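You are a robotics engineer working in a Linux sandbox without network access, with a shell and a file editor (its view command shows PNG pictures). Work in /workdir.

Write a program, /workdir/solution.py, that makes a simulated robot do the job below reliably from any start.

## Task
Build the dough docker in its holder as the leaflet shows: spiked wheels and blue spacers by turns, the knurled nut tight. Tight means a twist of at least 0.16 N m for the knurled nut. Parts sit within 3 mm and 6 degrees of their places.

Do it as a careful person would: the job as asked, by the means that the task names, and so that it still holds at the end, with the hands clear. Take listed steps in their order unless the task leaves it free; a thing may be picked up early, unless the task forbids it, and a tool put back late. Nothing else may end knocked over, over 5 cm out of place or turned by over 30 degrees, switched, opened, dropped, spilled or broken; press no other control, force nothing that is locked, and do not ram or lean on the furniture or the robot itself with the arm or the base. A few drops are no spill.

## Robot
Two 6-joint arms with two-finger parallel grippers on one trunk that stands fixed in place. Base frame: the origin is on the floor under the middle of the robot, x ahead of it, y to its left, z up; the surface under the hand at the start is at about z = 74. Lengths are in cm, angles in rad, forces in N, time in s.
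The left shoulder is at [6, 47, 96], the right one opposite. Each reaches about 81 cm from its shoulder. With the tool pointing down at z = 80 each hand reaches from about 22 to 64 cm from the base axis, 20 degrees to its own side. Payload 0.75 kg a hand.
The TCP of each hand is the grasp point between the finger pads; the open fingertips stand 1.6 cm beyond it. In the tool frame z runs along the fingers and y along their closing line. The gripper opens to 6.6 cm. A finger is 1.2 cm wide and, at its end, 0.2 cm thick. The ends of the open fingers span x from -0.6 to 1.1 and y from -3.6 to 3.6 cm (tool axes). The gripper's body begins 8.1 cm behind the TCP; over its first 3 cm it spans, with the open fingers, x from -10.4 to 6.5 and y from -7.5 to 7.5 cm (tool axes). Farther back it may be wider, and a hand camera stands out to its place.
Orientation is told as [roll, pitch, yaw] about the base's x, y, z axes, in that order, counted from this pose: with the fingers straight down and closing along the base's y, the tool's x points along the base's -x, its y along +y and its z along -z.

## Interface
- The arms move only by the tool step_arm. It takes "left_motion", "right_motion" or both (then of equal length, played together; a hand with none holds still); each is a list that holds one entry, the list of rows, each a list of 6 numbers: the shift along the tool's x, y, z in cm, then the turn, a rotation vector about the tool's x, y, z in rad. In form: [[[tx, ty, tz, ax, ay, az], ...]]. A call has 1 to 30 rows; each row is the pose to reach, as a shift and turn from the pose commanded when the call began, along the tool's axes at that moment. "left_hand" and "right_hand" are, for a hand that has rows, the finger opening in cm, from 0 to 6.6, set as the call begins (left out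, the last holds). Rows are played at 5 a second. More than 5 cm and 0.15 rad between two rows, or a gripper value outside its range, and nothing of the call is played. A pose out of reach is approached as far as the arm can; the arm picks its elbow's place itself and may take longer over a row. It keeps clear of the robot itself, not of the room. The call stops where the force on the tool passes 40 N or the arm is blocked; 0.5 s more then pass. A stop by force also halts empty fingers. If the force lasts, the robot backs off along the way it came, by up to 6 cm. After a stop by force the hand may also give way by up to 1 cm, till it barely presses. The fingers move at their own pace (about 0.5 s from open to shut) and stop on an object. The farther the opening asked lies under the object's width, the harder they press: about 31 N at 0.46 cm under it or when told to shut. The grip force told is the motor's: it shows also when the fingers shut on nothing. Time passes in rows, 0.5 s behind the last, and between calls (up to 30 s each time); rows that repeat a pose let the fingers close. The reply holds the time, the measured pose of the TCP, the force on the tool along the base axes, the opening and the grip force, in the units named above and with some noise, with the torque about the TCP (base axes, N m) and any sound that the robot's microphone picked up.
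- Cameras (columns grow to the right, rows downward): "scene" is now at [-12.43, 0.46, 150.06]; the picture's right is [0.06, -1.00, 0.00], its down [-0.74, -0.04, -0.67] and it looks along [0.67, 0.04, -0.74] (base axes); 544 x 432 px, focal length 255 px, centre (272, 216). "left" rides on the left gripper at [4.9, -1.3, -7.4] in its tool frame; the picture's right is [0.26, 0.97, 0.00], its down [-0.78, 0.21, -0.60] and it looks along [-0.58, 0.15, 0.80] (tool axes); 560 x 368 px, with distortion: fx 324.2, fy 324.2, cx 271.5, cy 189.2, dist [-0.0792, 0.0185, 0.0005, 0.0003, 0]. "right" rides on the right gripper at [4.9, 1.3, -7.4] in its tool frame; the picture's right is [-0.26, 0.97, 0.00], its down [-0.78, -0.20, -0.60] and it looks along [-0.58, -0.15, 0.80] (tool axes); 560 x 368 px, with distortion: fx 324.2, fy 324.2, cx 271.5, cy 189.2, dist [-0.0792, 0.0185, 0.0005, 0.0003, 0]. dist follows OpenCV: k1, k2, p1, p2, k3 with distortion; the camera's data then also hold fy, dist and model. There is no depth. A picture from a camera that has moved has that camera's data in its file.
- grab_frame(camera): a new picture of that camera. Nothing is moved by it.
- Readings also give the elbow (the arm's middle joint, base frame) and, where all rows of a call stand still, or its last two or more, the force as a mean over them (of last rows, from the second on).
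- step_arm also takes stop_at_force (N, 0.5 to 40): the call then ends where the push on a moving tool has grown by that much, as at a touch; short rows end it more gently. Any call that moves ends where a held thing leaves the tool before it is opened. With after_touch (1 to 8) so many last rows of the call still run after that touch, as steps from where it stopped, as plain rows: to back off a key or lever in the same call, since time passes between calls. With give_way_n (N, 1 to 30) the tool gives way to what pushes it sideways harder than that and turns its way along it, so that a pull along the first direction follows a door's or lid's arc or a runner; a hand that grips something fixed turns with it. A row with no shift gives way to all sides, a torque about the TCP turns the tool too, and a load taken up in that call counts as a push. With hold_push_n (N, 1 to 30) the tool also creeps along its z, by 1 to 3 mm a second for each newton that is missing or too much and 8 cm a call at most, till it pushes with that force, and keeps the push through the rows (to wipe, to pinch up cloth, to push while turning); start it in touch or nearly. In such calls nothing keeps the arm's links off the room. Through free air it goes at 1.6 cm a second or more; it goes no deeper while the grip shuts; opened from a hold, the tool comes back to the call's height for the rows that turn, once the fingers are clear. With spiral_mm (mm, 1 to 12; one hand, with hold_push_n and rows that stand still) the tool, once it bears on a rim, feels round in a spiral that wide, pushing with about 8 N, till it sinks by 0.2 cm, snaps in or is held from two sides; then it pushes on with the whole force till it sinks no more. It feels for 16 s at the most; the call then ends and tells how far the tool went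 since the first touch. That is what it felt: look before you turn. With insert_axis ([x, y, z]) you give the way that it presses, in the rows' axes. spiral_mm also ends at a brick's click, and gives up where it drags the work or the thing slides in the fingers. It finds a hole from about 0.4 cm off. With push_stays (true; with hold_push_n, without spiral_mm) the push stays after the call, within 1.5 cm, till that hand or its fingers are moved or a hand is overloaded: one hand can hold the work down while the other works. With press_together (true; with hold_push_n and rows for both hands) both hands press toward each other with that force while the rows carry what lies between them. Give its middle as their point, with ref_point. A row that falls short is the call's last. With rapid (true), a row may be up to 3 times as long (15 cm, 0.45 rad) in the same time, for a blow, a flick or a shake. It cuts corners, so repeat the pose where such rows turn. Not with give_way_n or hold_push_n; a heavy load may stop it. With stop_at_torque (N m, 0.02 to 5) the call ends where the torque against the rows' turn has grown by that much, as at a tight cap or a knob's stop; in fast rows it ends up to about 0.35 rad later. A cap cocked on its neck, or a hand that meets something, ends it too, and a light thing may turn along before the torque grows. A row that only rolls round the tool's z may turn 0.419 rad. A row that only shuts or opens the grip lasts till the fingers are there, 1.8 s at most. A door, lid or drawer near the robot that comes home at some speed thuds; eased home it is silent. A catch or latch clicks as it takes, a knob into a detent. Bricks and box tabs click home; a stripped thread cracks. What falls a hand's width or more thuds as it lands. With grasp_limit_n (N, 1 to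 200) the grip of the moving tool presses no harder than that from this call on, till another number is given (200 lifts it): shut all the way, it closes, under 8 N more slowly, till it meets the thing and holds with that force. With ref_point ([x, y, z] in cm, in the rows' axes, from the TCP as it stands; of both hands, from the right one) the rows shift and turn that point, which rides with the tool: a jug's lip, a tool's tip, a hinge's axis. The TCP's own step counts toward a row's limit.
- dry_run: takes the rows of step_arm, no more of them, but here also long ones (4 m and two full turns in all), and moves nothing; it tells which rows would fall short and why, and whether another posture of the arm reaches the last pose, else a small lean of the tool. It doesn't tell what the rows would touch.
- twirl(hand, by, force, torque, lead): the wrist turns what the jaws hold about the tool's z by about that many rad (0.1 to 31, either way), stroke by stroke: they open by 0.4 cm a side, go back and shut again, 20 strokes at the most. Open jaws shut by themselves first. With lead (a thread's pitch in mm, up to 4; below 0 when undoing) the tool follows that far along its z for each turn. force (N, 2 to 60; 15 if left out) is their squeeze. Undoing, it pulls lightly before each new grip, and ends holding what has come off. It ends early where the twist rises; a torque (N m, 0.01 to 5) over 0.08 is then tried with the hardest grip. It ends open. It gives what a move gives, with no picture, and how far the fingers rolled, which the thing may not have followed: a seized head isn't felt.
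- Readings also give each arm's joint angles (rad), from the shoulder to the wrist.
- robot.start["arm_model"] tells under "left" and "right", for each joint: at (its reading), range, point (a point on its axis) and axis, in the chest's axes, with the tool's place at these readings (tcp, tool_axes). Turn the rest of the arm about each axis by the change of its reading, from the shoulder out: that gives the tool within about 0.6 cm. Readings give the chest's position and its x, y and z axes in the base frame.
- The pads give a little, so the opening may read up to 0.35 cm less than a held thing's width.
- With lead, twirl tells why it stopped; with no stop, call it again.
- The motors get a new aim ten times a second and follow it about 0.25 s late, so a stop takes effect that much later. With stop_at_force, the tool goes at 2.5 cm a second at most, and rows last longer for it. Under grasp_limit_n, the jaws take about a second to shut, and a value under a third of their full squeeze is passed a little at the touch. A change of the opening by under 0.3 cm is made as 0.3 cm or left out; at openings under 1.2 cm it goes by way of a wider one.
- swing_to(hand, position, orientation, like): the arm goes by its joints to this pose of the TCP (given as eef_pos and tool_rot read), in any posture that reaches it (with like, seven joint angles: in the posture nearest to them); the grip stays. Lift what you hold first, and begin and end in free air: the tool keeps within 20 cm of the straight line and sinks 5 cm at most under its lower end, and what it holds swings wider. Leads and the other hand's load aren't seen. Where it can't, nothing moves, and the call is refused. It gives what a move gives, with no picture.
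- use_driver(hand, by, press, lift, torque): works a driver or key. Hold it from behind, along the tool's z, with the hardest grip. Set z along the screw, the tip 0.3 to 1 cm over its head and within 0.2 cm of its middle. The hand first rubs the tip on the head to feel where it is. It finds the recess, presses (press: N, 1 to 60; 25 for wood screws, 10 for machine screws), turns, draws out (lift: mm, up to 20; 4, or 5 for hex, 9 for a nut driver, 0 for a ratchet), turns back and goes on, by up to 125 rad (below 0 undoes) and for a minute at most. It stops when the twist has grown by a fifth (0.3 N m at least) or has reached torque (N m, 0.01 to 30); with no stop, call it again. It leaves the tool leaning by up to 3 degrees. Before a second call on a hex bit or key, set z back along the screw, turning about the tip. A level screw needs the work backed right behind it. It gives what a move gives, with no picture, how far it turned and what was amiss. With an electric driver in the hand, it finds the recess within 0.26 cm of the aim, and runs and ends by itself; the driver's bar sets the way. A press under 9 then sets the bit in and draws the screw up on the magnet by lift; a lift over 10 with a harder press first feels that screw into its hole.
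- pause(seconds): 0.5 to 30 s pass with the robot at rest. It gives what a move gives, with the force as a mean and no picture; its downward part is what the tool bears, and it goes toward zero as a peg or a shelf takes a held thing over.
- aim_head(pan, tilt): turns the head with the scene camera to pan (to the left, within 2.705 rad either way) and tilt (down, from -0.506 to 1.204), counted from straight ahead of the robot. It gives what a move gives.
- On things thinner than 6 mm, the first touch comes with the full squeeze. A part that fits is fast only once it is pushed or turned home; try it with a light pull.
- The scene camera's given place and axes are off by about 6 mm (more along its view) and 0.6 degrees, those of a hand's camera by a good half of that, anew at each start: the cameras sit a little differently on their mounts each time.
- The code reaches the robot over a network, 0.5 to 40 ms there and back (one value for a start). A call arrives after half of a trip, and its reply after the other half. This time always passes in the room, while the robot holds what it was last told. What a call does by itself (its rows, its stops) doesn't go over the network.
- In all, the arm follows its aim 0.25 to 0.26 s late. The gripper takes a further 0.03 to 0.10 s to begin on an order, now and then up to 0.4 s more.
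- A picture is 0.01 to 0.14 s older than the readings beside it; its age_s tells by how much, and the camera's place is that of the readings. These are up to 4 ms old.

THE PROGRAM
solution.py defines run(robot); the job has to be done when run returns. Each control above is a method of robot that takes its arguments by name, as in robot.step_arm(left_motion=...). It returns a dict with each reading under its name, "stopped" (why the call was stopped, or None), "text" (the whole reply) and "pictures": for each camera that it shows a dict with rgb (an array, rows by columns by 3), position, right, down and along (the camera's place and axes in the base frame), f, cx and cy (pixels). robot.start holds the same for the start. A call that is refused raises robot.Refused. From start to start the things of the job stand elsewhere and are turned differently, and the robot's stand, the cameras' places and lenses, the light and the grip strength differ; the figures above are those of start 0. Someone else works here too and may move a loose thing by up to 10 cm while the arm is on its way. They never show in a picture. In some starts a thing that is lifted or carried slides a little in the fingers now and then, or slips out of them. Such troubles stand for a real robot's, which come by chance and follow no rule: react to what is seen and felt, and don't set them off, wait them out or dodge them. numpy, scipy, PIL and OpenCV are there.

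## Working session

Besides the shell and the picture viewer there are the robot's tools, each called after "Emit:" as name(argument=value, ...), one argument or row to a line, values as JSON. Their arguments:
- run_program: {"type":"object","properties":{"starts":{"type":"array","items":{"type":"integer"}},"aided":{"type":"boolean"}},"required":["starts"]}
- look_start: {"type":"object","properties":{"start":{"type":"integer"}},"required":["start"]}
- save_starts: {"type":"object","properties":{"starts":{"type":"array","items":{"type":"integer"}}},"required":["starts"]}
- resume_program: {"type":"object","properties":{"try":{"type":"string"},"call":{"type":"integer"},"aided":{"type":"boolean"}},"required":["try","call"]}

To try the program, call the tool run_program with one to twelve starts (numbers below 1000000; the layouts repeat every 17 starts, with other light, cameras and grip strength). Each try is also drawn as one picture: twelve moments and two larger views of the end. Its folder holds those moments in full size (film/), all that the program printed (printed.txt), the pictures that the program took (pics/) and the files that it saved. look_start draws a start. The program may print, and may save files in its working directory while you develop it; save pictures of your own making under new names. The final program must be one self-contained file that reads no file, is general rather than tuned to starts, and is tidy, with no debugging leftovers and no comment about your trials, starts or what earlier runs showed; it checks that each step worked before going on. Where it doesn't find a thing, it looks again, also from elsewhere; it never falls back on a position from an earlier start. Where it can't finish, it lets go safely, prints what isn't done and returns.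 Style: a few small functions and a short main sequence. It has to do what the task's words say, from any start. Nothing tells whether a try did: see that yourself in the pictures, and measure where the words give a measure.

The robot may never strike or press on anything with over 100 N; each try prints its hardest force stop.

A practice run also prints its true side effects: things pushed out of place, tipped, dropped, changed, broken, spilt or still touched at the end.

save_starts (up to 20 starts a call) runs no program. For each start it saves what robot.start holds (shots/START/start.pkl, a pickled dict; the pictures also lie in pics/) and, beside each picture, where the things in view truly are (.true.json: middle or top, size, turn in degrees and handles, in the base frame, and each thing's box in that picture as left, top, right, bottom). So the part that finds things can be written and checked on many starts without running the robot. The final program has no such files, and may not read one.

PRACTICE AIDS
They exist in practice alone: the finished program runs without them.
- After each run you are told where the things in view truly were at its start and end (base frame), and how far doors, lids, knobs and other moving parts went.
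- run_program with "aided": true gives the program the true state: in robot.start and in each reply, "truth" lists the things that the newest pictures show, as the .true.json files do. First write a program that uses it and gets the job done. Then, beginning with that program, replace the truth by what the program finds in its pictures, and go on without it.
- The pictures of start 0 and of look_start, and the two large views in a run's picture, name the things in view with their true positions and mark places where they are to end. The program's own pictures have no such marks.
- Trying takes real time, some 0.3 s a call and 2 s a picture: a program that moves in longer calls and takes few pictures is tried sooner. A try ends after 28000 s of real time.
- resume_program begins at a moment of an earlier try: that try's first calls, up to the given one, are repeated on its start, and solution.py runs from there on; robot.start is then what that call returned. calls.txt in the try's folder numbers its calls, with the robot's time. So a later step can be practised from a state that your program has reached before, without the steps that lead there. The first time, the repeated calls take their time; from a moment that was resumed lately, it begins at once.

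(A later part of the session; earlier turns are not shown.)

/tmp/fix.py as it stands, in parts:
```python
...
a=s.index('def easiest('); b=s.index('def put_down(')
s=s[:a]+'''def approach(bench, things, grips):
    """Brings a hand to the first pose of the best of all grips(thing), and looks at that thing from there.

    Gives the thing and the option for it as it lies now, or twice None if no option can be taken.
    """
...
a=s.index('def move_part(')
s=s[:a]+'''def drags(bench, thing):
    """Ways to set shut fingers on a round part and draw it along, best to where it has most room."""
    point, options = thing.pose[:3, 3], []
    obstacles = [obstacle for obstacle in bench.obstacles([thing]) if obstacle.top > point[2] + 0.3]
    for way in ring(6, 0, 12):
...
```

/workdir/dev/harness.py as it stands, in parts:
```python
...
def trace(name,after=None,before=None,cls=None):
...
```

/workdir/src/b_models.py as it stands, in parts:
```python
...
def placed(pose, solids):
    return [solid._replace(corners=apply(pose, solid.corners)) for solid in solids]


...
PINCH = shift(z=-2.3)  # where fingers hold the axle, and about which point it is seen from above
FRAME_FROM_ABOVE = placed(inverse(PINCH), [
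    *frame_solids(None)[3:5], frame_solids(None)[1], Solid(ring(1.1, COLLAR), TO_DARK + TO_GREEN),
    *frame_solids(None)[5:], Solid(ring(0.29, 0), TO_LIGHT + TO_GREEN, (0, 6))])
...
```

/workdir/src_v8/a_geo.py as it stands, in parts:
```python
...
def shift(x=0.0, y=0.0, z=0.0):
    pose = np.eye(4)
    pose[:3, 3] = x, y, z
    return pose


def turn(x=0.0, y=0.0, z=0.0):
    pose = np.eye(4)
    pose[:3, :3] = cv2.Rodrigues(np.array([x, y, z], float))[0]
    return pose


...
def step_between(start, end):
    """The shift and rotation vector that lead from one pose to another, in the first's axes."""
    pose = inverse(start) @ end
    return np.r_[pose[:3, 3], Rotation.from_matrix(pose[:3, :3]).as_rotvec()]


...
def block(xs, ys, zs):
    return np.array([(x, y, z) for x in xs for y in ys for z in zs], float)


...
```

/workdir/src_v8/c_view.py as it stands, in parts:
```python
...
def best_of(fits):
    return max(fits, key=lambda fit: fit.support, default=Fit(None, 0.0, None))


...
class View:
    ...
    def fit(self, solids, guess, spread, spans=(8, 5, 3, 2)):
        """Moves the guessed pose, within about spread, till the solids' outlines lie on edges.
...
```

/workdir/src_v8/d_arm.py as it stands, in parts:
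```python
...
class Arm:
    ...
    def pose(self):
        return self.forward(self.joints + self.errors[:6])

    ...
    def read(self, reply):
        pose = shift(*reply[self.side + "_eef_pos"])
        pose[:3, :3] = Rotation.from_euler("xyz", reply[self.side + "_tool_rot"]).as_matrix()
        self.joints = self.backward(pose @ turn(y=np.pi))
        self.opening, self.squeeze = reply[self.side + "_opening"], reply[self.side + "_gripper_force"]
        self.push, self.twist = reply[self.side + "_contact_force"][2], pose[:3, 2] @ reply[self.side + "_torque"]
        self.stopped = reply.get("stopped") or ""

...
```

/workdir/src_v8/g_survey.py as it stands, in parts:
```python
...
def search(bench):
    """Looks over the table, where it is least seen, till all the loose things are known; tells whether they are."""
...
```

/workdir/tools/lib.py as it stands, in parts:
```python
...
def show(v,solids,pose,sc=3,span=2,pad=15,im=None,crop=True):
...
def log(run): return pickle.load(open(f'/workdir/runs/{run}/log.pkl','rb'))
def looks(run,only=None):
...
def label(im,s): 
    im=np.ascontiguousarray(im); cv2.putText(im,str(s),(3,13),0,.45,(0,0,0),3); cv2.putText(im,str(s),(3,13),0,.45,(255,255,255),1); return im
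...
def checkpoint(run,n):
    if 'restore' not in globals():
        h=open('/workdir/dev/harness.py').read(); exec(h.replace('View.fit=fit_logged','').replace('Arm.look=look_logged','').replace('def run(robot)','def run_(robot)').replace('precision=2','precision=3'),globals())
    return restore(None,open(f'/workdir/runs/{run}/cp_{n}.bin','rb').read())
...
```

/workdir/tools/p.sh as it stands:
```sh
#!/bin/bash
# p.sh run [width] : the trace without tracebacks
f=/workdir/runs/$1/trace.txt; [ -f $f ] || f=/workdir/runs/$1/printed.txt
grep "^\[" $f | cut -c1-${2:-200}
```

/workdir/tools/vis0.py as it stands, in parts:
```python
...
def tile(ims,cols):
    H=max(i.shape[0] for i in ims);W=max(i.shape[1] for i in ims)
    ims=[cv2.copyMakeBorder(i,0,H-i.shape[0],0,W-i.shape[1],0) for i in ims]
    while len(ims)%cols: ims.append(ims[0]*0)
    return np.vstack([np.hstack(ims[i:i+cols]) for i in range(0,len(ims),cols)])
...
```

```bash
cd /workdir; for d in runs/04[2-9]* runs/05*; do r=$(basename $d); f=$(sh tools/p.sh $r 260 | grep "shut_on 1.0" | tail -1 | awk '{print $5,$6}'); n=$(sh tools/p.sh $r 260 | grep -c "is_seated"); s=$(sh tools/p.sh $r 260 | grep "sight_frame" | sed 's/.*sight_frame {8: \([0-9.]*\).*/\1/' | tr '\n' ' ' | cut -c1-60); t=$(sh tools/p.sh $r 300 | grep "sight_frame" | head -1 | sed 's/.*(\[/[/'); [ -n "$f" ] && echo "$r $f seated:$n  $s $t"; done 2>/dev/null | sort -k3 -n
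```

```text
043_start35 0.95 13.1 seated:1  [129 252s]   sight_frame {3: 1.0, 4: 0.96, 8: 0.87} [ 3.98   [32.7, 15.5, 93.4], 102.0, 3)
043_start39 0.94 13.8 seated:1  [90 192s]   sight_frame {3: 1.0, 4: 0.99, 8: 0.85} [-4.2  -3 [42.7, 6.6, 92.4], -88.0, 4)
051_start124 0.94 14.1 seated:1  [91 200s]   sight_frame {3: 1.0, 4: 0.89, 8: 0.67} [-3.11 -6 [42.9, 7.9, 92.8], -92.0, 6)
042_start39 0.94 15.7 seated:1  [121 240s]   sight_frame {4: 0.92, 8: 0.88} [-5.23 -1.82  9. [41.4, 3.8, 92.4], -71.0, 5)
042_start35 0.95 15.8 seated:1  [241 517s]   sight_frame {4: 0.96, 8: 0.82} [ 4.13  2.23 10. [31.9, 14.2, 93.3], 98.0, 3)
043_start5 0.96 15.9 seated:1  [106 218s]   sight_frame {3: 1.0, 4: 0.9, 8: 0.89} [-4.85 -2 [40.7, 0.9, 93.1], -78.0, 2)
043_start43 0.97 16.1 seated:1  [81 165s]   sight_frame {3: 1.0, 4: 0.93, 8: 0.9} [-5.43  2. [46.3, 10.4, 92.6], -15.0, 4)
045_start51 0.95 16.6 seated:1  [87 182s]   sight_frame {3: 1.0, 4: 0.92, 8: 0.86} [-5.14 -3 [45.7, 10.4, 92.7], -70.0, 4)
051_start137 0.94 17.0 seated:1  [130 248s]   sight_frame {3: 1.0, 4: 0.97, 8: 0.88} [ 4.2    [32.3, 14.3, 93.1], 103.0, 2)
042_start34 0.96 17.1 seated:1  [89 182s]   sight_frame {4: 0.99, 8: 0.89} [-4.17 -3.24  9.8 [46.6, 11.9, 92.8], -75.0, 2)
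051_start123 0.94 17.4 seated:1  [112 228s]   sight_frame {3: 0.97, 4: 0.98, 8: 0.9} [-5.37 - [45.8, 5.5, 92.9], -65.0, 3)
051_start177 0.96 17.4 seated:1  [50 111s]   sight_frame {3: 1.0, 4: 0.87, 8: 0.88} [-3.94 -3 [40.4, 1.5, 92.0], -95.0, 3)
043_start34 0.96 17.7 seated:1  [86 175s]   sight_frame {3: 1.0, 4: 0.93, 8: 0.89} [-4.23 -4 [45.6, 12.0, 92.8], -76.0, 4)
045_start40 0.93 17.7 seated:1  [201 393s]   sight_frame {3: 0.95, 4: 0.97, 8: 0.85} [-5.71  [44.8, 1.8, 92.8], -54.0, 3)
051_start149 0.95 18.3 seated:1  [159 299s]   sight_frame {3: 1.0, 4: 0.94, 8: 0.87} [ 3.35   [33.7, 11.4, 93.1], 81.0, 3)
045_start54 0.94 18.7 seated:1  [109 227s]   sight_frame {3: 0.97, 4: 0.99, 8: 0.86} [-5.39  [44.4, 4.8, 92.9], -68.0, 3)
042_start46 0.94 19.5 seated:1  [158 305s]   sight_frame {4: 0.99, 8: 0.9} [-5.43 -0.72 10.0 [40.8, 1.6, 93.1], -62.0, 3)
043_start46 0.94 19.9 seated:1  [152 285s]   sight_frame {3: 1.0, 4: 0.99, 8: 0.88} [-5.42 - [40.7, 1.6, 93.2], -62.0, 3)
043_start50 0.94 19.9 seated:1  [131 246s]   sight_frame {3: 1.0, 4: 0.97, 8: 0.85} [-5.34 - [41.3, 1.8, 92.7], -63.0, 3)
043_start38 0.95 20.1 seated:1  [111 214s]   sight_frame {3: 1.0, 4: 0.99, 8: 0.85} [-5.12 - [44.7, 5.5, 93.0], -65.0, 3)
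051_start115 0.92 20.3 seated:1  [105 205s] SETBACK the frame is not to be seen over the hold [105 205s] SETBACK the frame is not to be seen over the holder @ attempt>set_frame>insert>sight_frame
045_start55 0.92 20.4 seated:1  [111 217s]   sight_frame {3: 1.0, 4: 0.97, 8: 0.86} [-4.61 - [45.4, 6.9, 93.1], -72.0, 4)
042_start50 0.94 20.5 seated:1  [118 246s]   sight_frame {4: 0.97, 8: 0.86} [-5.12 -2.01  9. [40.1, 3.1, 92.7], -71.0, 3)
042_start37 0.92 20.6 seated:1  [115 232s]   sight_frame {4: 0.99, 8: 0.86} [-4.84 -3.03  9. [44.6, 8.3, 93.0], -76.0, 2)
051_start119 0.94 21.4 seated:1  [92 185s]   sight_frame {3: 1.0, 4: 0.93, 8: 0.93} [-3.77 -4 [47.2, 12.5, 93.0], -82.0, 2)
045_start53 0.95 21.5 seated:1  [58 109s]   sight_frame {3: 1.0, 4: 0.96, 8: 0.92} [-4.39 -3 [34.6, 3.5, 93.1], -90.0, 3)
051_start120 0.93 21.8 seated:2  [208 408s]   sight_frame {3: 1.0, 4: 0.9, 8: 0.87} [ 4.19  1 [31.4, 13.8, 93.2], 115.0, 3)
043_start42 0.94 22.4 seated:1  [114 220s]   sight_frame {3: 1.0, 4: 0.9, 8: 0.83} [-5.09 -2 [37.2, 0.5, 93.0], -77.0, 2)
045_start56 0.93 22.6 seated:2  [138 289s]   sight_frame {3: 1.0, 4: 0.9, 8: 0.71} [-3.31 -5 [43.3, 9.8, 93.2], -85.0, 5)
043_start44 0.94 23.3 seated:1  [160 288s]   sight_frame {3: 1.0, 4: 0.99, 8: 0.92} [-2.58   [36.7, 8.0, 93.5], 2.0, 2)
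045_start44 0.94 23.3 seated:1  [181 323s]   sight_frame {3: 1.0, 4: 0.99, 8: 0.89} [-2.85   [36.9, 9.0, 93.4], -2.0, 2)
045_start59 0.92 23.7 seated:1  [120 250s]   sight_frame {3: 1.0, 4: 0.91, 8: 0.87} [-5.19 - [37.1, 0.4, 92.9], -76.0, 3)
051_start134 0.94 23.7 seated:1  [136 268s]   sight_frame {3: 1.0, 4: 0.81, 8: 0.86} [-3.55 - [34.3, 1.4, 92.8], -103.0, 5)
045_start58 0.93 23.8 seated:1  [51 107s]   sight_frame {3: 1.0, 4: 0.82, 8: 0.89} [-3.31 -3 [41.0, 1.0, 93.1], -92.0, 2)
051_start52 0.92 23.8 seated:1  [110 226s]   sight_frame {3: 1.0, 4: 0.81, 8: 0.63} [ 4.62   [32.4, 15.2, 93.2], 99.0, 1)
042_start49 0.92 23.9 seated:1  [143 281s]   sight_frame {4: 0.91, 8: 0.91} [-3.64 -4.63  9. [33.5, 0.0, 92.9], -102.0, 3)
043_start36 0.93 23.9 seated:1  [58 109s]   sight_frame {3: 1.0, 4: 0.99, 8: 0.85} [-4.18 -3 [34.4, 3.5, 92.9], -90.0, 2)
045_start52 0.92 23.9 seated:1  [109 219s]   sight_frame {3: 1.0, 4: 0.86, 8: 0.63} [ 4.57   [32.2, 14.6, 92.9], 102.0, 1)
051_start153 0.93 24.0 seated:1  [91 186s]   sight_frame {3: 1.0, 4: 0.99, 8: 0.92} [-3.71 -3 [46.6, 12.1, 93.3], -82.0, 2)
042_start36 0.93 24.2 seated:6  [78 156s]   sight_frame {4: 0.91, 8: 0.92} [-4.05 -3.69  9.4 [33.8, 3.3, 92.5], -94.0, 3)
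042_start41 0.91 24.2 seated:1  [51 108s]   sight_frame {4: 0.85, 8: 0.88} [-3.58 -4.11  9.7 [40.5, 1.2, 92.7], -93.0, 2)
042_start45 0.93 24.2 seated:1  [127 265s]   sight_frame {4: 0.95, 8: 0.92} [ 4.06  2.07 10. [38.4, 21.3, 93.6], 106.0, 1)
045_start60 0.94 24.7 seated:1  [78 169s]   sight_frame {3: 0, 4: 0.95, 8: 0.91} [-4.09  3.3 [44.3, 9.9, 92.9], -4.0, 2)
051_start160 0.94 25.4 seated:1  [155 316s]   sight_frame {3: 1.0, 4: 0.87, 8: 0.95} [-3.87 - [40.7, 1.4, 92.7], -93.0, 3)
045_start57 0.94 25.5 seated:1  [113 220s]   sight_frame {3: 1.0, 4: 0.89, 8: 0.92} [-4.26 - [50.1, 13.4, 92.8], -75.0, 2)
```

```bash
cd /workdir; sh tools/p.sh 051_start124 260 | sed -n '/hand_over/,$p' | head -40; cat tools/t63.py
```

```text
[86 181s]   hand_over 0.2 [28.86 16.64 94.34] ([29.9, 16.3, 93.9], 120.0, 6)
[86 181s] == mark hand_over
[91 200s]   sight_frame {3: 1.0, 4: 0.89, 8: 0.67} [-3.11 -6.38  9.59 -9.92  1.8   6.61] in hand [-0.    0.21 -0.62 -9.24  1.47  6.54] seat [47.01 13.56 91.45] ([42.9, 7.9, 92.8], -92.0, 6)
[93 203s] SETBACK the frame is not to be seen over the holder @ attempt>set_frame>insert>sight_frame
[95 212s]   locate_holder [46.37  6.1 ] -97.1 true ([46.4, 5.5, 79.4], -98.0, 0)
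[97 218s]   learn_from_holder True {4: 1.0}
[97 218s]   calibrate right [46.32  6.04] -97.0 true ([46.4, 5.5, 79.4], -98.0, 0)
[97 218s]   search True {'spacer': 4, 'wheel': 5, 'nut': 1}
[97 218s] == mark bring_holder
[100 231s]   sight_frame {3: 1.0, 4: 0.82, 8: 0.66} [-3.55 -5.77 10.53 -6.22  4.22  7.77] in hand [-0.14 -0.    0.01 -7.1   3.59  7.33] seat [47.05 13.52 91.38] ([43.0, 7.6, 92.9], -90.0, 8)
[102 234s]   sight_frame {3: 0.88, 4: 0.71, 8: 0.55} [-2.51  0.01  4.01  2.84 -1.25 -5.78] in hand [-0.08 -0.77 -0.82 -4.07  2.11  2.01] seat [47.12 13.6  91.41] ([45.3, 7.4, 87.8], -104.0, 5)
[104 238s]   sight_frame {3: 1.0, 4: 0.78, 8: 0.61} [-3.5  -0.4   5.   -1.63  0.88 -0.44] in hand [-0.11 -0.62 -0.67 -5.43  2.47  1.28] seat [47.04 13.56 91.24] ([46.3, 7.8, 88.2], -99.0, 9)
[111 248s]   sight_frame {3: 1.0, 4: 0.76, 8: 0.47} [-0.35 -1.34  0.29 -8.07 -1.03 -0.12] in hand [ -0.01  -0.3   -1.21 -14.09   1.38   0.9 ] seat [47.14 13.54 91.09] ([46.2, 5.1, 83.9], -98.0, 9)
[111 248s]   is_seated True None
[117 258s]   find_tip [45.67 15.03 91.47] off [-1.57  1.54  0.27] score 0.19
[117 258s] SETBACK the axle's tip is not where it should be @ attempt>set_frame>sight_tip
[119 261s]   locate_holder [46.36  6.06] -97.2 true ([46.4, 5.5, 79.4], -98.0, 0)
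[121 266s]   learn_from_holder True {4: 0.79}
[121 266s]   calibrate left [46.31  6.12] -96.9 true ([46.4, 5.5, 79.4], -98.0, 0)
[234 515s]   search False {'spacer': 4, 'nut': 1, 'wheel': 5}
[239 524s]   find_tip [47.21 13.57 91.2 ] off [0. 0. 0.] score 0.0
[239 524s] SETBACK the axle's tip is not where it should be @ attempt>set_frame>sight_tip
[241 528s]   locate_holder [46.34  6.08] -97.1 true ([46.4, 5.5, 79.4], -98.0, 0)
[243 531s]   learn_from_holder True {4: 0.71}
[243 531s]   calibrate left [46.41  6.13] -97.0 true ([46.4, 5.5, 79.4], -98.0, 0)
[359 756s]   search False {'spacer': 4, 'wheel': 5, 'nut': 1}
[363 760s]   find_tip [47.79 15.09 91.58] off [0.47 1.51 0.38] score 0.14
[363 760s] SETBACK the axle's tip is not where it should be @ attempt>set_frame>sight_tip
[365 763s]   locate_holder [46.35  6.09] -97.1 true ([46.4, 5.5, 79.4], -98.0, 0)
[367 767s]   learn_from_holder True {4: 0.72}
[367 767s]   calibrate left [46.41  6.02] -97.1 true ([46.4, 5.5, 79.4], -98.0, 0)
[465 967s]   search False {'wheel': 5, 'nut': 1, 'spacer': 4}
[469 971s]   find_tip [47.33 13.46 91.2 ] off [0. 0. 0.] score 0.0
[469 971s] SETBACK the axle's tip is not where it should be @ attempt>set_frame>sight_tip
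[471 976s]   locate_holder [46.38  6.1 ] -97.1 true ([46.4, 5.5, 79.4], -98.0, 0)
[473 980s]   learn_from_holder True {4: 0.72}
[473 980s]   calibrate left [46.54  6.05] -97.0 true ([46.4, 5.5, 79.4], -98.0, 0)
[572 1185s]   search False {'wheel': 5, 'spacer': 4, 'nut': 1}
[577 1193s]   find_tip [47.45 13.49 91.2 ] off [0. 0. 0.] score 0.0
[577 1193s] SETBACK the axle's tip is not where it should be @ attempt>set_frame>sight_tip
# offline refit of the frame in the hand
import sys
exec(open('/workdir/tools/lib.py').read())
SP=[0.08, 0.25, 0.3, 0.05, 0.012, 0.1]
def cases(runs):
    for run in runs:
        L=log(run); ns=sorted({e[1] for e in L if e[0]=='fit' and e[9]=='sight_frame'})[:6]; V=looks(run,ns)
        for n in ns:
            F=[x for x in L if x[0]=='fit' and x[1]==n and len(x[5])==8]; v=V[n]; v=View(v.picture,v.pose); v.tcp=V[n].tcp; v.truth=V[n].truth; v.opening=V[n].opening
            if len(F)==70: yield run,n,v,F[34][6],max(F,key=lambda x:x[8])
if __name__=='__main__':
    ims=[]
    for run,n,v,pinch,e in cases(sys.argv[1:]):
        H=shift(z=HANDLE_Z+2.3)
        f=best_of(v.fit(FRAME_FROM_ABOVE,e[7]@H@turn(x=a)@inverse(H)@turn(y=b),SP,(8,5,3,2)) for a in np.linspace(-.16,.16,9) for b in (-.05,0,.05))
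        t=[t for t in v.truth if 'frame' in t['name']][0]; tl=lambda p:np.degrees(np.arccos(p[2,2])).round()
        print(run,n,'%.2f > %.2f'%(e[8],f.support),'tilt',tl(e[7]),tl(f.pose),'true',t['tilt'],step_between(e[7],f.pose)*(1,1,1,57,57,57))
        im=show(v,FRAME_FROM_ABOVE,f.pose,2,crop=False)[180:580,320:920][::-1,::-1]; ims.append(label(np.uint8(255*(im/255)**.7),f'{n} {f.support:.2f}'))
    cv2.imwrite('/workdir/v/a.png',tile(ims[:12],3))
```

```bash
cd /workdir; cat > tools/t68.py <<'E'
# frame fits in the hand-over's tip views against the later in-hand fit
import sys,re
exec(open('/workdir/tools/lib.py').read())
SP=[0.1, 0.1, 0.15, 0.06, 0.06, 0.1]
ims=[]
for d in sorted(glob.glob('/workdir/runs/0[3-9]*/log.pkl')):
    run=d.split('/')[-2]
    if not re.search(sys.argv[1],run): continue
    T=open(f'/workdir/runs/{run}/trace.txt').read().split('\n')
    k=[i for i,l in enumerate(T) if '== mark hand_over' in l]
    if not k: continue
    k=k[-1]; n0=int(T[k][1:].split()[0])
    ft=[l for l in T[:k] if 'find_tip' in l][-1]; n=int(ft[1:].split()[0]); tip=np.array(re.findall(r'\[([^\]]*)\]',ft)[1].split(),float)
    sf=next((l for l in T[k:] if 'sight_frame {' in l),None)
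    b=checkpoint(run,n0); taker=next(a for a in b.arms if a.held); frame=taker.pose@taker.held.pose
    frame=shift(*tip-frame[:3,3])@frame
    L=[e[1] for e in log(run) if e[0]=='look' and e[1]<=n][-2:]; out=[]
    for m,v in looks(run,L).items():
        f=best_of(v.fit(placed(PINCH,FRAME_FROM_ABOVE),frame@turn(x=a,y=c)@turn(z=yaw),SP,(12,8,5,3,2)) for a,c,yaw in block(np.linspace(-.2,.2,5),(-.08,0,.08),(-.1,.1)))
        out.append(f'{f.support:.2f} {step_between(frame,f.pose)[3:]*57.3} tilt {np.degrees(np.arccos(f.pose[2,2])):.0f}')
        if len(sys.argv)>2: ims.append(label(show(v,placed(PINCH,FRAME_FROM_ABOVE),f.pose,1,crop=False)[::-1,::-1],f'{run} {m} {f.support:.2f}'))
    t=[t for t in v.truth if 'frame' in t['name']][0]
    print(run,*out,'| true',t['tilt'],'| later',re.findall(r'in hand (\[[^\]]*\])',sf) if sf else '',flush=True)
if ims: cv2.imwrite('/workdir/v/a.png',tile(ims[:8],2))
E
python3 tools/t68.py '^0(45|51)'
```

```text
045_start40 0.81 [-0.28  -0.332 -0.274] tilt 2 0.93 [-0.171 -0.407 -5.849] tilt 2 | true 2 | later ['[-0.01 -0.02 -0.15  0.15  2.11 -0.86]']
045_start44 0.76 [0.433 0.257 0.966] tilt 2 0.45 [ 0.875 -0.528 -6.775] tilt 3 | true 2 | later ['[ 0.04 -0.03  0.17 -0.01  1.4   0.99]']
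045_start51 0.77 [-0.684 -0.626 -0.371] tilt 1 0.78 [-0.678 -0.379 -0.477] tilt 1 | true 1 | later ['[-0.08 -0.15 -0.01 -1.16  1.97  0.07]']
045_start52 0.38 [ 0.124  0.245 -3.301] tilt 1 0.46 [13.15  -5.086  5.705] tilt 13 | true 1 | later ['[ 0.01  0.01 -0.03 -0.16  1.17  1.47]']
045_start53 0.76 [-0.966 -1.987  0.297] tilt 2 0.77 [-1.242 -2.433  0.287] tilt 3 | true 2 | later ['[ 0.03 -0.13  0.02 -0.68  1.03  0.78]']
045_start54 0.69 [0.185 0.031 0.528] tilt 2 0.77 [-0.243 -0.202 -7.692] tilt 2 | true 3 | later ['[-0.02 -0.01  0.05 -0.53  1.59 -0.31]']
045_start55 0.79 [-2.446  0.278 -0.076] tilt 3 0.84 [-2.693 -0.253 -0.   ] tilt 2 | true 3 | later ['[ 0.05 -0.09 -0.17 -2.63  1.19 -0.03]']
045_start56 0.74 [-5.123 -0.9   -0.273] tilt 5 0.86 [-5.298 -0.868 -0.49 ] tilt 5 | true 5 | later ['[-0.08  0.11  0.12 -5.75  1.41  8.98]']
045_start57 0.75 [ 1.005  0.134 -0.103] tilt 3 0.85 [ 1.114  0.196 -0.153] tilt 3 | true 3 | later ['[ 0.05  0.09 -0.11  0.95  1.49 -0.6 ]']
045_start58 0.70 [-0.005 -0.207  0.877] tilt 1 0.81 [0.488 0.249 1.004] tilt 2 | true 1 | later ['[ 0.09 -0.01 -0.02  0.51  1.69  1.65]']
045_start59 0.78 [-0.642  0.159  0.088] tilt 1 0.82 [-0.739  0.444 -0.029] tilt 1 | true 1 | later ['[-0.03 -0.04  0.03 -0.15  1.46  0.98]']
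045_start60 0.76 [-0.719 -1.579  0.383] tilt 2 0.84 [-0.784 -1.545  0.384] tilt 2 | true 1 | later ['[-0.01 -0.04 -0.17 -1.42  0.81  0.29]']
051_start115 0.78 [-0.479  1.459 -0.569] tilt 2 0.72 [-0.743  0.962 -8.668] tilt 2 | true 2 | later ['[  0.01  -0.05   0.09  -3.54   2.07 -10.17]']
051_start119 0.74 [-0.745 -0.646 -0.555] tilt 1 0.83 [-0.896 -0.306 -0.656] tilt 1 | true 1 | later ['[ 0.02 -0.04  0.   -1.16  1.67 -0.57]']
051_start120 0.80 [-8.449 -0.199  0.427] tilt 7 0.77 [-8.926 -0.595  0.504] tilt 7 | true 8 | later ['[-0.   -0.34  0.01 -1.83  2.01 11.24]']
051_start123 0.72 [-0.284  0.153 -0.184] tilt 2 0.71 [-0.186  0.159 -7.5  ] tilt 2 | true 2 | later ['[ 0.06 -0.01 -0.22 -0.61  1.76 -0.45]']
051_start124 0.67 [-4.613 -0.898  0.236] tilt 5 0.86 [-4.542 -1.077  0.097] tilt 5 | true 4 | later ['[-0.    0.21 -0.62 -9.24  1.47  6.54]']
051_start134 0.70 [-4.708 -0.456  0.633] tilt 3 0.81 [-4.623 -0.118  0.641] tilt 3 | true 3 | later ['[-0.02 -0.19  0.08 -4.56  1.2   1.31]']
051_start137 0.80 [-0.137  0.353  0.114] tilt 1 0.75 [-0.178  0.321 -7.845] tilt 1 | true 1 | later ['[ 0.03 -0.07  0.09  0.99  2.7   1.81]']
051_start149 0.74 [-1.261  0.963  0.336] tilt 1 0.87 [-1.407  1.179  0.413] tilt 1 | true 1 | later ['[-0.05 -0.05  0.12 -0.5   2.44  1.41]']
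051_start153 0.76 [ 0.085  0.165 -0.42 ] tilt 1 0.57 [-0.047 -0.373 -6.007] tilt 1 | true 1 | later ['[ 0.06  0.03 -0.24 -0.3   1.6  -0.68]']
051_start160 0.79 [-0.387 -0.286  0.372] tilt 1 0.85 [-0.413  0.362  0.317] tilt 1 | true 1 | later ['[-0.04  0.02  0.04 -0.27  1.56  0.66]']
051_start177 0.71 [ 0.278  0.999 -0.194] tilt 1 0.82 [ 0.207  1.339 -0.218] tilt 1 | true 1 | later ['[-0.02  0.01 -0.57  0.07  2.34 -0.97]']
051_start52 0.44 [-0.151  0.01  -3.847] tilt 0 0.57 [ 13.792  -0.204 -11.337] tilt 14 | true 1 | later ['[ 0.07 -0.02 -0.03 -0.56  1.06  0.82]']
```

```bash
cd /workdir; for d in runs/04[2-9]* runs/05*; do r=$(basename $d); sh tools/p.sh $r 300 | grep -B1 "is_seated" | grep -v "^--" | sed 's/sight_frame//; s/seat \[[^]]*\]//; s/in hand//; s/  */ /g' | paste - - | sed "s/^/$r /; s/\[[0-9]* [0-9]*s\]//g; s/is_seated//; s/None//" | cut -c1-190; done 2>/dev/null
```

```text
042_start34  {4: 0.98, 8: 0.78} [-0.05 0.04 0.02 0.84 -0.14 0.51] [ 0.09 0.01 -0.19 0.95 1.19 0.44] ([50.7, 9.1, 83.4], -74.0, 1)	  True 
042_start35  {4: 0.88, 8: 0.71} [ 0.48 0.15 -0.37 -1.39 -1.47 -1.52] [ 0.05 0.27 -0.57 -1.6 1.45 -0.81] ([34.6, 10.2, 83.2], 96.0, 1)	  True 
042_start36  {4: 0.78, 8: 0.89} [-3.03 0.09 5.17 0.05 -0.08 0.18] [ 0.07 0.01 -0.47 -1.03 1.67 -4.68] ([37.9, 2.6, 88.2], -89.0, 0)	  False 
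042_start36  {4: 0.74, 8: 0.75} [-2.89 0.16 4.62 0.06 -0.4 -0.14] [ 0.06 -0.03 -0.4 0.88 1.63 -10.2 ] ([37.9, 2.5, 87.8], -89.0, 1)	  False 
042_start36  {4: 0.75, 8: 0.73} [-3.11 0.24 5.43 -0.14 0.19 -0.45] [ 0.07 -0.09 -0.38 5.11 1.81 -11.93] ([38.0, 2.7, 88.3], -90.0, 0)	  False 
042_start36  {4: 0.81, 8: 0.58} [-2.81 -0.83 4.62 -2.63 -0.34 -0.93] [ 0.06 -0.05 -0.23 2.68 1.55 -13.68] ([37.2, 2.4, 87.6], -91.0, 2)	  False 
042_start36  {4: 0.72, 8: 0.58} [-2.86 0.33 4.77 0.77 -0.17 -1.02] [ 0.06 -0.07 -0.22 3.27 1.14 -13.89] ([37.9, 2.5, 87.6], -90.0, 1)	  False 
042_start36  {4: 0.94, 8: 0.6} [-0.07 -0. 0.04 -0.08 -0.75 0. ] [ 0.07 -0.2 -0.36 9.17 2.01 -15. ] ([38.0, -0.3, 83.4], -90.0, 1)	  True 
042_start37  {4: 0.99, 8: 0.79} [-0.04 0.07 -0.08 1.18 -0.09 0.34] [-0.03 -0.08 0.01 1.5 1.14 0.46] ([48.5, 4.6, 83.2], -76.0, 1)	  True 
042_start39  {4: 0.92, 8: 0.85} [ 0.04 -0.09 -0.12 -0.69 -0.72 -0.19] [-0. 0.04 -0.35 3.67 1.49 10.15] ([42.8, -0.9, 83.3], -81.0, 1)	  True 
042_start41  {4: 0.86, 8: 0.73} [ 0.02 -0.04 0.04 0.01 -0.38 0.29] [ 0.08 -0.1 -0.04 -0.08 0.73 1.44] ([44.2, -2.4, 83.3], -94.0, 0)	  True 
042_start45  {4: 0.88, 8: 0.81} [ 0.07 -0.05 0.19 -0.44 0.15 -0.5 ] [-0.06 -0.05 0.05 -1.03 1.39 -0.76] ([41.7, 18.0, 83.3], 106.0, 1)	  True 
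042_start46  {4: 0.99, 8: 0.8} [-0.01 0.09 0.11 0.02 -0.42 -0.34] [ 0. -0.01 -0.01 -0.46 1.29 -2.06] ([44.1, -2.4, 83.5], -61.0, 0)	  True 
042_start49  {4: 0.84, 8: 0.83} [-0.01 0.04 -0.04 1.17 -0.93 0.07] [-0. -0.09 0.16 0.09 0.9 0.66] ([36.8, -4.2, 83.4], -103.0, 2)	  True 
042_start50  {4: 0.96, 8: 0.79} [-0.04 0.05 0.12 0.79 -0.25 0.44] [ 0.09 -0.06 -0.11 1.45 0.78 -0.39] ([43.7, -0.7, 83.2], -71.0, 1)	  True 
043_start34  {3: 1.0, 4: 0.96, 8: 0.84} [-0.03 -0.07 -0.08 -0.6 -0.95 -0.13] [ 0. -0.05 0.09 -2.83 0.84 -1.99] ([50.6, 9.4, 83.3], -75.0, 1)	  True 
043_start35  {3: 1.0, 4: 0.92, 8: 0.76} [-0. -0.04 0.57 -0.51 -0.08 0.26] [-0.07 0.03 0.07 -0.32 1.92 1.23] ([35.6, 11.7, 83.7], 102.0, 1)	  True 
043_start36  {3: 1.0, 4: 0.99, 8: 0.82} [-0.02 0.07 0.13 0.8 -0.59 0.14] [ 0.02 -0.06 -0.55 1.16 0.82 -0.48] ([37.9, -0.4, 83.6], -90.0, 1)	  True 
043_start38  {3: 1.0, 4: 0.99, 8: 0.69} [ 0.01 0.1 -0.05 0.1 0.04 -0.2 ] [ 0.02 -0.01 -0.16 0.09 1.37 -1.12] ([48.5, 2.0, 83.3], -65.0, 1)	  True 
043_start39  {3: 1.0, 4: 1.0, 8: 0.72} [ 0.43 0.26 -0.56 0.78 -2.26 -0.6 ] [ 0.08 0.08 -0.4 4.05 0.81 4.46] ([45.3, 2.9, 83.3], -92.0, 1)	  True 
043_start42  {3: 1.0, 4: 0.87, 8: 0.78} [ 0.04 0.01 -0.08 0.22 0.03 -0.07] [ 0.06 -0.04 -0.01 0.7 1.29 0.62] ([40.2, -3.8, 83.2], -78.0, 1)	  True 
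043_start43  {3: 1.0, 4: 0.93, 8: 0.79} [-0.07 0.01 0.22 0.54 -0.48 -0.04] [ 0.07 0.03 0.01 -1.57 2.05 0.98] ([50.2, 6.4, 83.5], -15.0, 1)	  True 
043_start44  {3: 1.0, 4: 0.99, 8: 0.69} [ 0.25 0.28 -0.25 0.52 -1.16 -0.49] [ 0.02 0.05 -0.19 0.06 0.47 1.23] ([39.0, 3.0, 83.3], 0.0, 0)	  True 
043_start46  {3: 1.0, 4: 0.99, 8: 0.73} [ 0.1 0.17 -0.07 0.73 -1.31 -0.46] [-0.04 0.02 -0.05 1.07 0.93 -2.34] ([44.0, -2.2, 83.6], -60.0, 1)	  True 
043_start5  {3: 1.0, 4: 0.79, 8: 0.73} [ 0.03 -0.04 -0.17 0.3 -0.96 0.38] [ 0. -0.13 0.1 1.53 0.97 2.35] ([43.4, -3.2, 83.4], -80.0, 1)	  True 
043_start50  {3: 1.0, 4: 0.98, 8: 0.71} [ 0.03 0.04 0.3 0.52 -0.01 0.29] [ 0.04 -0.06 -0.15 1.24 0.85 0.07] ([44.7, -2.1, 83.4], -62.0, 1)	  True 
045_start40  {3: 1.0, 4: 0.99, 8: 0.67} [-0.04 0.04 0.06 0.06 -0.34 -0.03] [-0. 0.02 -0.13 -0. 1.42 -0.99] ([48.4, -2.0, 83.4], -53.0, 0)	  True 
045_start44  {3: 1.0, 4: 0.81, 8: 0.7} [ 0.02 0.05 0.17 0.49 -0.67 0.8 ] [0.02 0.03 0.07 0.52 0.73 1.86] ([39.1, 4.0, 83.3], -3.0, 0)	  True 
045_start51  {3: 1.0, 4: 0.98, 8: 0.74} [ 0.02 -0.01 -0.17 0.32 -0.91 -0.14] [ 0. -0.19 -0.01 -0.61 1.33 -0.09] ([50.2, 7.1, 83.3], -70.0, 1)	  True 
045_start52  {3: 0.84, 4: 0.88, 8: 0.77} [ 0.12 0.02 0.31 0.04 -0.39 0.14] [ 0. 0.04 -0.05 -0.21 0.55 1.57] ([34.7, 10.3, 83.2], 102.0, 0)	  True 
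045_start53  {3: 1.0, 4: 0.99, 8: 0.77} [ 0.03 0.05 0.04 0.87 -0.51 0.63] [ 0. -0.03 0.08 -0.02 0.35 0.77] ([38.0, -0.5, 83.2], -89.0, 1)	  True 
045_start54  {3: 1.0, 4: 0.99, 8: 0.88} [-0.05 0.06 0.17 1.87 -1.19 0.8 ] [ 0.02 -0.02 0.05 1.64 0.41 0.54] ([47.9, 1.1, 83.7], -67.0, 2)	  True 
045_start55  {3: 1.0, 4: 0.97, 8: 0.84} [-0.03 0.06 -0.04 0.4 -0.34 -0.08] [ 0.08 -0.1 -0.13 -1.75 1.2 -0.43] ([49.5, 3.7, 83.3], -72.0, 0)	  True 
045_start56  {3: 0.93, 4: 0.91, 8: 0.73} [-0.44 -0.4 0.88 -3.11 1.68 -0.14] [ 0.08 -0.38 -0.39 -6.11 1.94 9.84] ([46.5, 6.5, 84.1], -95.0, 5)	  False 
045_start56  {3: 0.97, 4: 0.84, 8: 0.67} [ 0.38 -0.54 -0.45 -1.15 -2.54 1.35] [ 0.02 -0.09 -0.25 -7.93 -0.63 10.44] ([46.3, 6.3, 83.4], -93.0, 2)	  True 
045_start57  {3: 1.0, 4: 0.97, 8: 0.74} [-0.08 0.14 0.04 1.81 -0.4 0.1 ] [ 0.03 0.11 -0.04 2.99 1.19 -0.7 ] ([54.6, 10.5, 83.3], -74.0, 2)	  True 
045_start58  {3: 1.0, 4: 0.86, 8: 0.8} [-0.03 0. 0.04 0.64 -0.54 0.46] [ 0.1 -0.02 -0.04 1.28 1.29 2.38] ([44.2, -2.2, 83.4], -94.0, 1)	  True 
045_start59  {3: 1.0, 4: 0.91, 8: 0.82} [-0.04 -0.04 -0.09 0.6 -0.42 0.28] [-0.03 -0.05 0. 0.45 0.79 1.13] ([40.3, -3.9, 83.3], -77.0, 1)	  True 
045_start60  {3: 1.0, 4: 0.97, 8: 0.84} [-0.01 -0.11 -0.1 -0.87 -0.03 -0.38] [ 0.08 -0.02 -0.04 -2.56 1.07 0.03] ([47.9, 6.2, 83.2], -5.0, 1)	  True 
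051_start115  {3: 0.92, 4: 0.96, 8: 0.56} [ 0.33 0.28 -0.24 0.35 -1.4 -1.03] [ -0.02 0.17 -0.35 -3.62 0.6 -11.1 ] ([37.2, 4.1, 83.4], 50.0, 1)	  True 
051_start119  {3: 1.0, 4: 0.88, 8: 0.76} [-0.02 -0.02 -0.07 0.76 -0.64 0.25] [ 0.04 -0.06 -0.01 -0.33 1.21 -0.23] ([51.6, 9.7, 83.3], -81.0, 1)	  True 
051_start120  {3: 1.0, 4: 0.89, 8: 0.8} [ 0.24 -0.24 1.74 0.35 -1.13 2.07] [-0. -0.33 -0. -0.74 0.14 13.31] ([35.4, 10.4, 84.8], 106.0, 1)	  False 
051_start120  {3: 1.0, 4: 0.93, 8: 0.8} [ 0.08 -0.11 0.23 -1.29 0.38 -0.49] [-0. -0.33 -0.01 -2.81 1.63 12.8 ] ([35.4, 10.5, 83.2], 103.0, 1)	  True 
051_start123  {3: 1.0, 4: 0.99, 8: 0.76} [ 0.4 0.16 -0.45 0.38 -1.48 -0.27] [ 0.06 0.2 -0.76 -0.21 0.28 -0.96] ([49.4, 1.6, 83.5], -65.0, 1)	  True 
051_start124  {3: 1.0, 4: 0.76, 8: 0.47} [-0.35 -1.34 0.29 -8.07 -1.03 -0.12] [ -0.01 -0.3 -1.21 -14.09 1.38 0.9 ] ([46.2, 5.1, 83.9], -98.0, 9)	  True 
051_start134  {3: 1.0, 4: 0.92, 8: 0.8} [ 0.04 -0.1 0.12 -0.13 -0.58 0.5 ] [-0.02 -0.21 0.08 -4.27 0.9 1.93] ([37.8, -2.9, 83.2], -104.0, 0)	  True 
051_start137  {3: 0.89, 4: 0.83, 8: 0.7} [ 0.53 -0.85 -0.32 -3.61 -1.56 2.36] [-0.02 0.04 -0.52 -2.8 0.94 3.82] ([35.4, 10.4, 83.3], 102.0, 0)	  True 
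051_start149  {3: 0.95, 4: 0.85, 8: 0.76} [ 0.35 0.22 -0.03 -0.13 -0.64 -0.51] [-0.05 0.1 -0.15 -1.17 1.48 0.58] ([36.4, 7.3, 83.3], 80.0, 1)	  True 
051_start153  {3: 1.0, 4: 0.99, 8: 0.85} [-0.05 0.03 -0.08 1.04 -0.43 0.58] [ 0.06 0.02 -0.23 0.71 1.27 -0.42] ([50.9, 9.3, 83.3], -81.0, 1)	  True 
051_start160  {3: 1.0, 4: 0.93, 8: 0.83} [ 0.02 0.02 -0.1 0.2 -0.68 -0.35] [-0.03 -0.02 -0.02 0.46 1.04 0.65] ([44.1, -2.3, 83.3], -94.0, 1)	  True 
051_start177  {3: 1.0, 4: 0.82, 8: 0.83} [-0.01 0.01 -0.04 -0.5 -0.8 -0.75] [-0.01 0. -0.59 -0.44 1.71 -1.94] ([44.2, -2.3, 83.4], -95.0, 1)	  True 
051_start52  {3: 1.0, 4: 0.82, 8: 0.86} [ 0.11 -0.01 0.2 -0.82 -0.32 -0.37] [ 0.07 0. -0.02 -1.24 1.1 0.81] ([34.8, 10.7, 83.2], 98.0, 1)	  True 
```

```bash
cd /workdir; sed -i 's/^SP=.*/SP=[0.1, 0.1, 0.15, 0.06, 0.025, 0.025]/; s/for a,c,yaw in block(np.linspace(-.2,.2,5),(-.08,0,.08),(-.1,.1))/for a,c,yaw in block(np.linspace(-.24,.24,7),(0,),(0,))/' tools/t68.py; python3 tools/t68.py '^0(42|43|45|51)' | cut -c1-200
```

```text
042_start34 0.82 [-0.144 -0.31   0.243] tilt 1 0.82 [-0.288 -1.037  0.251] tilt 0 | true 1 | later ['[ 0.1   0.02 -0.2  -0.61  1.91 -0.16]']
042_start35 0.74 [0.35  0.767 0.153] tilt 1 0.80 [-0.211  0.321 -0.051] tilt 1 | true 1 | later ['[ 0.1  -0.03 -0.05 -0.03  2.58  0.51]']
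042_start36 0.79 [ 0.332 -1.068  0.074] tilt 2 0.81 [ 0.388 -0.864  0.027] tilt 2 | true 2 | later ['[ 0.05  0.02 -0.43 -1.13  1.58 -4.71]']
042_start37 0.72 [0.25  0.368 0.242] tilt 2 0.87 [ 0.136 -0.262  0.235] tilt 2 | true 2 | later ['[-0.02 -0.05 -0.   -0.09  1.51  0.04]']
042_start39 0.78 [0.035 0.62  0.823] tilt 1 0.84 [0.048 0.861 0.749] tilt 1 | true 1 | later ['[-0.02  0.06 -0.33  4.03  2.47 10.14]']
042_start41 0.75 [ 0.021 -1.514  0.811] tilt 3 0.78 [ 0.478 -0.819  0.788] tilt 3 | true 3 | later ['[ 0.15 -0.11 -0.02  0.14  1.36  1.1 ]']
042_start45 0.72 [0.058 0.611 0.199] tilt 1 0.75 [-0.086  1.294  0.026] tilt 1 | true 1 | later ['[ 0.05 -0.1   0.11 -0.16  1.38  0.08]']
042_start46 0.77 [ 0.338  1.179 -0.912] tilt 2 0.70 [ 0.024  0.596 -0.905] tilt 2 | true 2 | later ['[ 0.01  0.15 -0.04 -1.35  1.98 -2.  ]']
042_start49 0.77 [-1.121  0.172  0.409] tilt 1 0.83 [-0.859  0.65   0.496] tilt 1 | true 0 | later ['[-0.01 -0.06  0.19 -1.01  1.44  0.78]']
042_start50 0.78 [ 0.875 -0.117 -0.102] tilt 2 0.86 [ 0.587 -0.763 -0.08 ] tilt 2 | true 2 | later ['[ 0.03 -0.13 -0.17  0.83  1.15 -0.28]']
043_start34 0.79 [-2.299 -0.332 -0.785] tilt 1 0.81 [-2.385 -0.192 -0.916] tilt 1 | true 1 | later ['[-0.06 -0.07  0.05 -2.55  1.36 -1.1 ]']
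043_start35 0.59 [-0.473 -0.116 -0.079] tilt 1 0.82 [-0.304  0.564 -0.046] tilt 1 | true 1 | later ['[-0.01 -0.06  0.04  0.08  2.22  0.79]']
043_start36 0.79 [-0.15  -1.415 -0.003] tilt 2 0.67 [ 0.086 -1.363  0.271] tilt 2 | true 1 | later ['[-0.01 -0.1  -0.57  0.49  1.24 -0.34]']
043_start38 0.72 [ 0.233  0.579 -0.178] tilt 2 0.82 [-0.297  0.479 -0.089] tilt 2 | true 2 | later ['[ 0.03 -0.04 -0.19 -0.21  1.75 -0.53]']
043_start39 0.79 [-1.421  0.227 -0.153] tilt 1 0.84 [-1.234 -0.04  -0.054] tilt 1 | true 1 | later ['[ 0.06 -0.16 -0.    2.97  3.38  5.38]']
043_start42 0.84 [-0.046 -0.34   0.385] tilt 1 0.83 [-0.018 -0.229  0.343] tilt 1 | true 1 | later ['[ 0.03 -0.02  0.04  0.08  1.4   0.62]']
043_start43 0.76 [-0.779 -1.739  1.097] tilt 2 0.80 [-0.905 -1.596  0.961] tilt 2 | true 3 | later ['[ 0.   -0.02 -0.12 -1.31  2.82  0.92]']
043_start44 0.74 [0.049 0.094 1.539] tilt 1 0.74 [-1.429  0.364  0.947] tilt 0 | true 1 | later ['[ 0.05 -0.11  0.09 -0.53  1.49  1.83]']
043_start46 0.80 [ 0.687  1.216 -0.529] tilt 2 0.65 [ 0.316  0.851 -0.631] tilt 2 | true 2 | later ['[-0.02  0.1   0.06 -1.04  2.11 -1.72]']
043_start5 0.67 [-0.863  0.509 -0.045] tilt 2 0.81 [-1.037  0.563 -0.196] tilt 2 | true 2 | later ['[-0.   -0.1   0.14  0.81  2.14  1.98]']
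043_start50 0.80 [ 0.904 -0.179  0.313] tilt 2 0.86 [ 0.523 -0.536  0.298] tilt 2 | true 2 | later ['[ 0.09 -0.01 -0.12  0.15  1.33 -0.31]']
045_start40 0.76 [ 0.028  0.1   -0.062] tilt 2 0.90 [-0.19  -0.4   -0.123] tilt 2 | true 2 | later ['[-0.01 -0.02 -0.15  0.15  2.11 -0.86]']
045_start44 0.74 [0.46  0.275 0.976] tilt 2 0.59 [-0.262  0.032  0.902] tilt 1 | true 2 | later ['[ 0.04 -0.03  0.17 -0.01  1.4   0.99]']
045_start51 0.76 [-0.674 -0.623 -0.372] tilt 1 0.77 [-0.688 -0.346 -0.48 ] tilt 1 | true 1 | later ['[-0.08 -0.15 -0.01 -1.16  1.97  0.07]']
045_start52 0.29 [0.037 0.251 1.339] tilt 1 0.47 [-0.152  0.596  0.842] tilt 1 | true 1 | later ['[ 0.01  0.01 -0.03 -0.16  1.17  1.47]']
045_start53 0.75 [-0.948 -1.954  0.295] tilt 2 0.77 [-1.257 -2.39   0.283] tilt 3 | true 2 | later ['[ 0.03 -0.13  0.02 -0.68  1.03  0.78]']
045_start54 0.70 [0.349 0.122 0.52 ] tilt 3 0.76 [-0.246 -0.176  0.401] tilt 2 | true 3 | later ['[-0.02 -0.01  0.05 -0.53  1.59 -0.31]']
045_start55 0.79 [-2.394  0.271 -0.073] tilt 3 0.82 [-2.697 -0.246  0.026] tilt 2 | true 3 | later ['[ 0.05 -0.09 -0.17 -2.63  1.19 -0.03]']
045_start56 0.74 [-5.143 -0.873 -0.275] tilt 5 0.86 [-5.289 -0.794 -0.5  ] tilt 5 | true 5 | later ['[-0.08  0.11  0.12 -5.75  1.41  8.98]']
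045_start57 0.75 [ 1.024  0.114 -0.101] tilt 3 0.84 [ 1.147  0.215 -0.139] tilt 3 | true 3 | later ['[ 0.05  0.09 -0.11  0.95  1.49 -0.6 ]']
045_start58 0.70 [-0.061 -0.215  0.89 ] tilt 1 0.80 [0.198 0.066 0.926] tilt 1 | true 1 | later ['[ 0.09 -0.01 -0.02  0.51  1.69  1.65]']
045_start59 0.77 [-0.613  0.168  0.064] tilt 1 0.82 [-0.755  0.443 -0.031] tilt 1 | true 1 | later ['[-0.03 -0.04  0.03 -0.15  1.46  0.98]']
045_start60 0.76 [-0.703 -1.586  0.378] tilt 2 0.84 [-0.848 -1.506  0.385] tilt 1 | true 1 | later ['[-0.01 -0.04 -0.17 -1.42  0.81  0.29]']
051_start115 0.78 [-0.453  1.421 -0.571] tilt 2 0.92 [-0.648  0.937 -0.609] tilt 2 | true 2 | later ['[  0.01  -0.05   0.09  -3.54   2.07 -10.17]']
051_start119 0.73 [-0.754 -0.654 -0.552] tilt 1 0.82 [-0.89  -0.325 -0.653] tilt 1 | true 1 | later ['[ 0.02 -0.04  0.   -1.16  1.67 -0.57]']
051_start120 0.77 [-8.454 -0.149  0.441] tilt 7 0.77 [-8.949 -0.574  0.5  ] tilt 7 | true 8 | later ['[-0.   -0.34  0.01 -1.83  2.01 11.24]']
051_start123 0.72 [0.13  0.556 0.021] tilt 2 0.79 [-0.132  0.141  0.022] tilt 2 | true 2 | later ['[ 0.06 -0.01 -0.22 -0.61  1.76 -0.45]']
051_start124 0.67 [-4.617 -0.871  0.223] tilt 5 0.86 [-4.546 -1.028  0.102] tilt 5 | true 4 | later ['[-0.    0.21 -0.62 -9.24  1.47  6.54]']
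051_start134 0.68 [-4.692 -0.485  0.648] tilt 3 0.80 [-4.751 -0.113  0.672] tilt 3 | true 3 | later ['[-0.02 -0.19  0.08 -4.56  1.2   1.31]']
051_start137 0.82 [-0.148  0.336  0.104] tilt 1 0.86 [-0.129  0.288  0.183] tilt 1 | true 1 | later ['[ 0.03 -0.07  0.09  0.99  2.7   1.81]']
051_start149 0.75 [-1.401  0.981  0.316] tilt 1 0.88 [-1.393  1.132  0.412] tilt 1 | true 1 | later ['[-0.05 -0.05  0.12 -0.5   2.44  1.41]']
051_start153 0.76 [ 0.113  0.15  -0.427] tilt 1 0.72 [-0.075 -0.38  -0.371] tilt 1 | true 1 | later ['[ 0.06  0.03 -0.24 -0.3   1.6  -0.68]']
051_start160 0.79 [-0.366 -0.283  0.36 ] tilt 1 0.84 [-0.32  -0.14   0.376] tilt 1 | true 1 | later ['[-0.04  0.02  0.04 -0.27  1.56  0.66]']
051_start177 0.74 [ 0.245  0.924 -0.155] tilt 1 0.82 [ 0.23   1.3   -0.216] tilt 1 | true 1 | later ['[-0.02  0.01 -0.57  0.07  2.34 -0.97]']
051_start52 0.34 [-0.074 -0.054  0.533] tilt 0 0.56 [-0.611  0.093  0.531] tilt 1 | true 1 | later ['[ 0.07 -0.02 -0.03 -0.56  1.06  0.82]']
```

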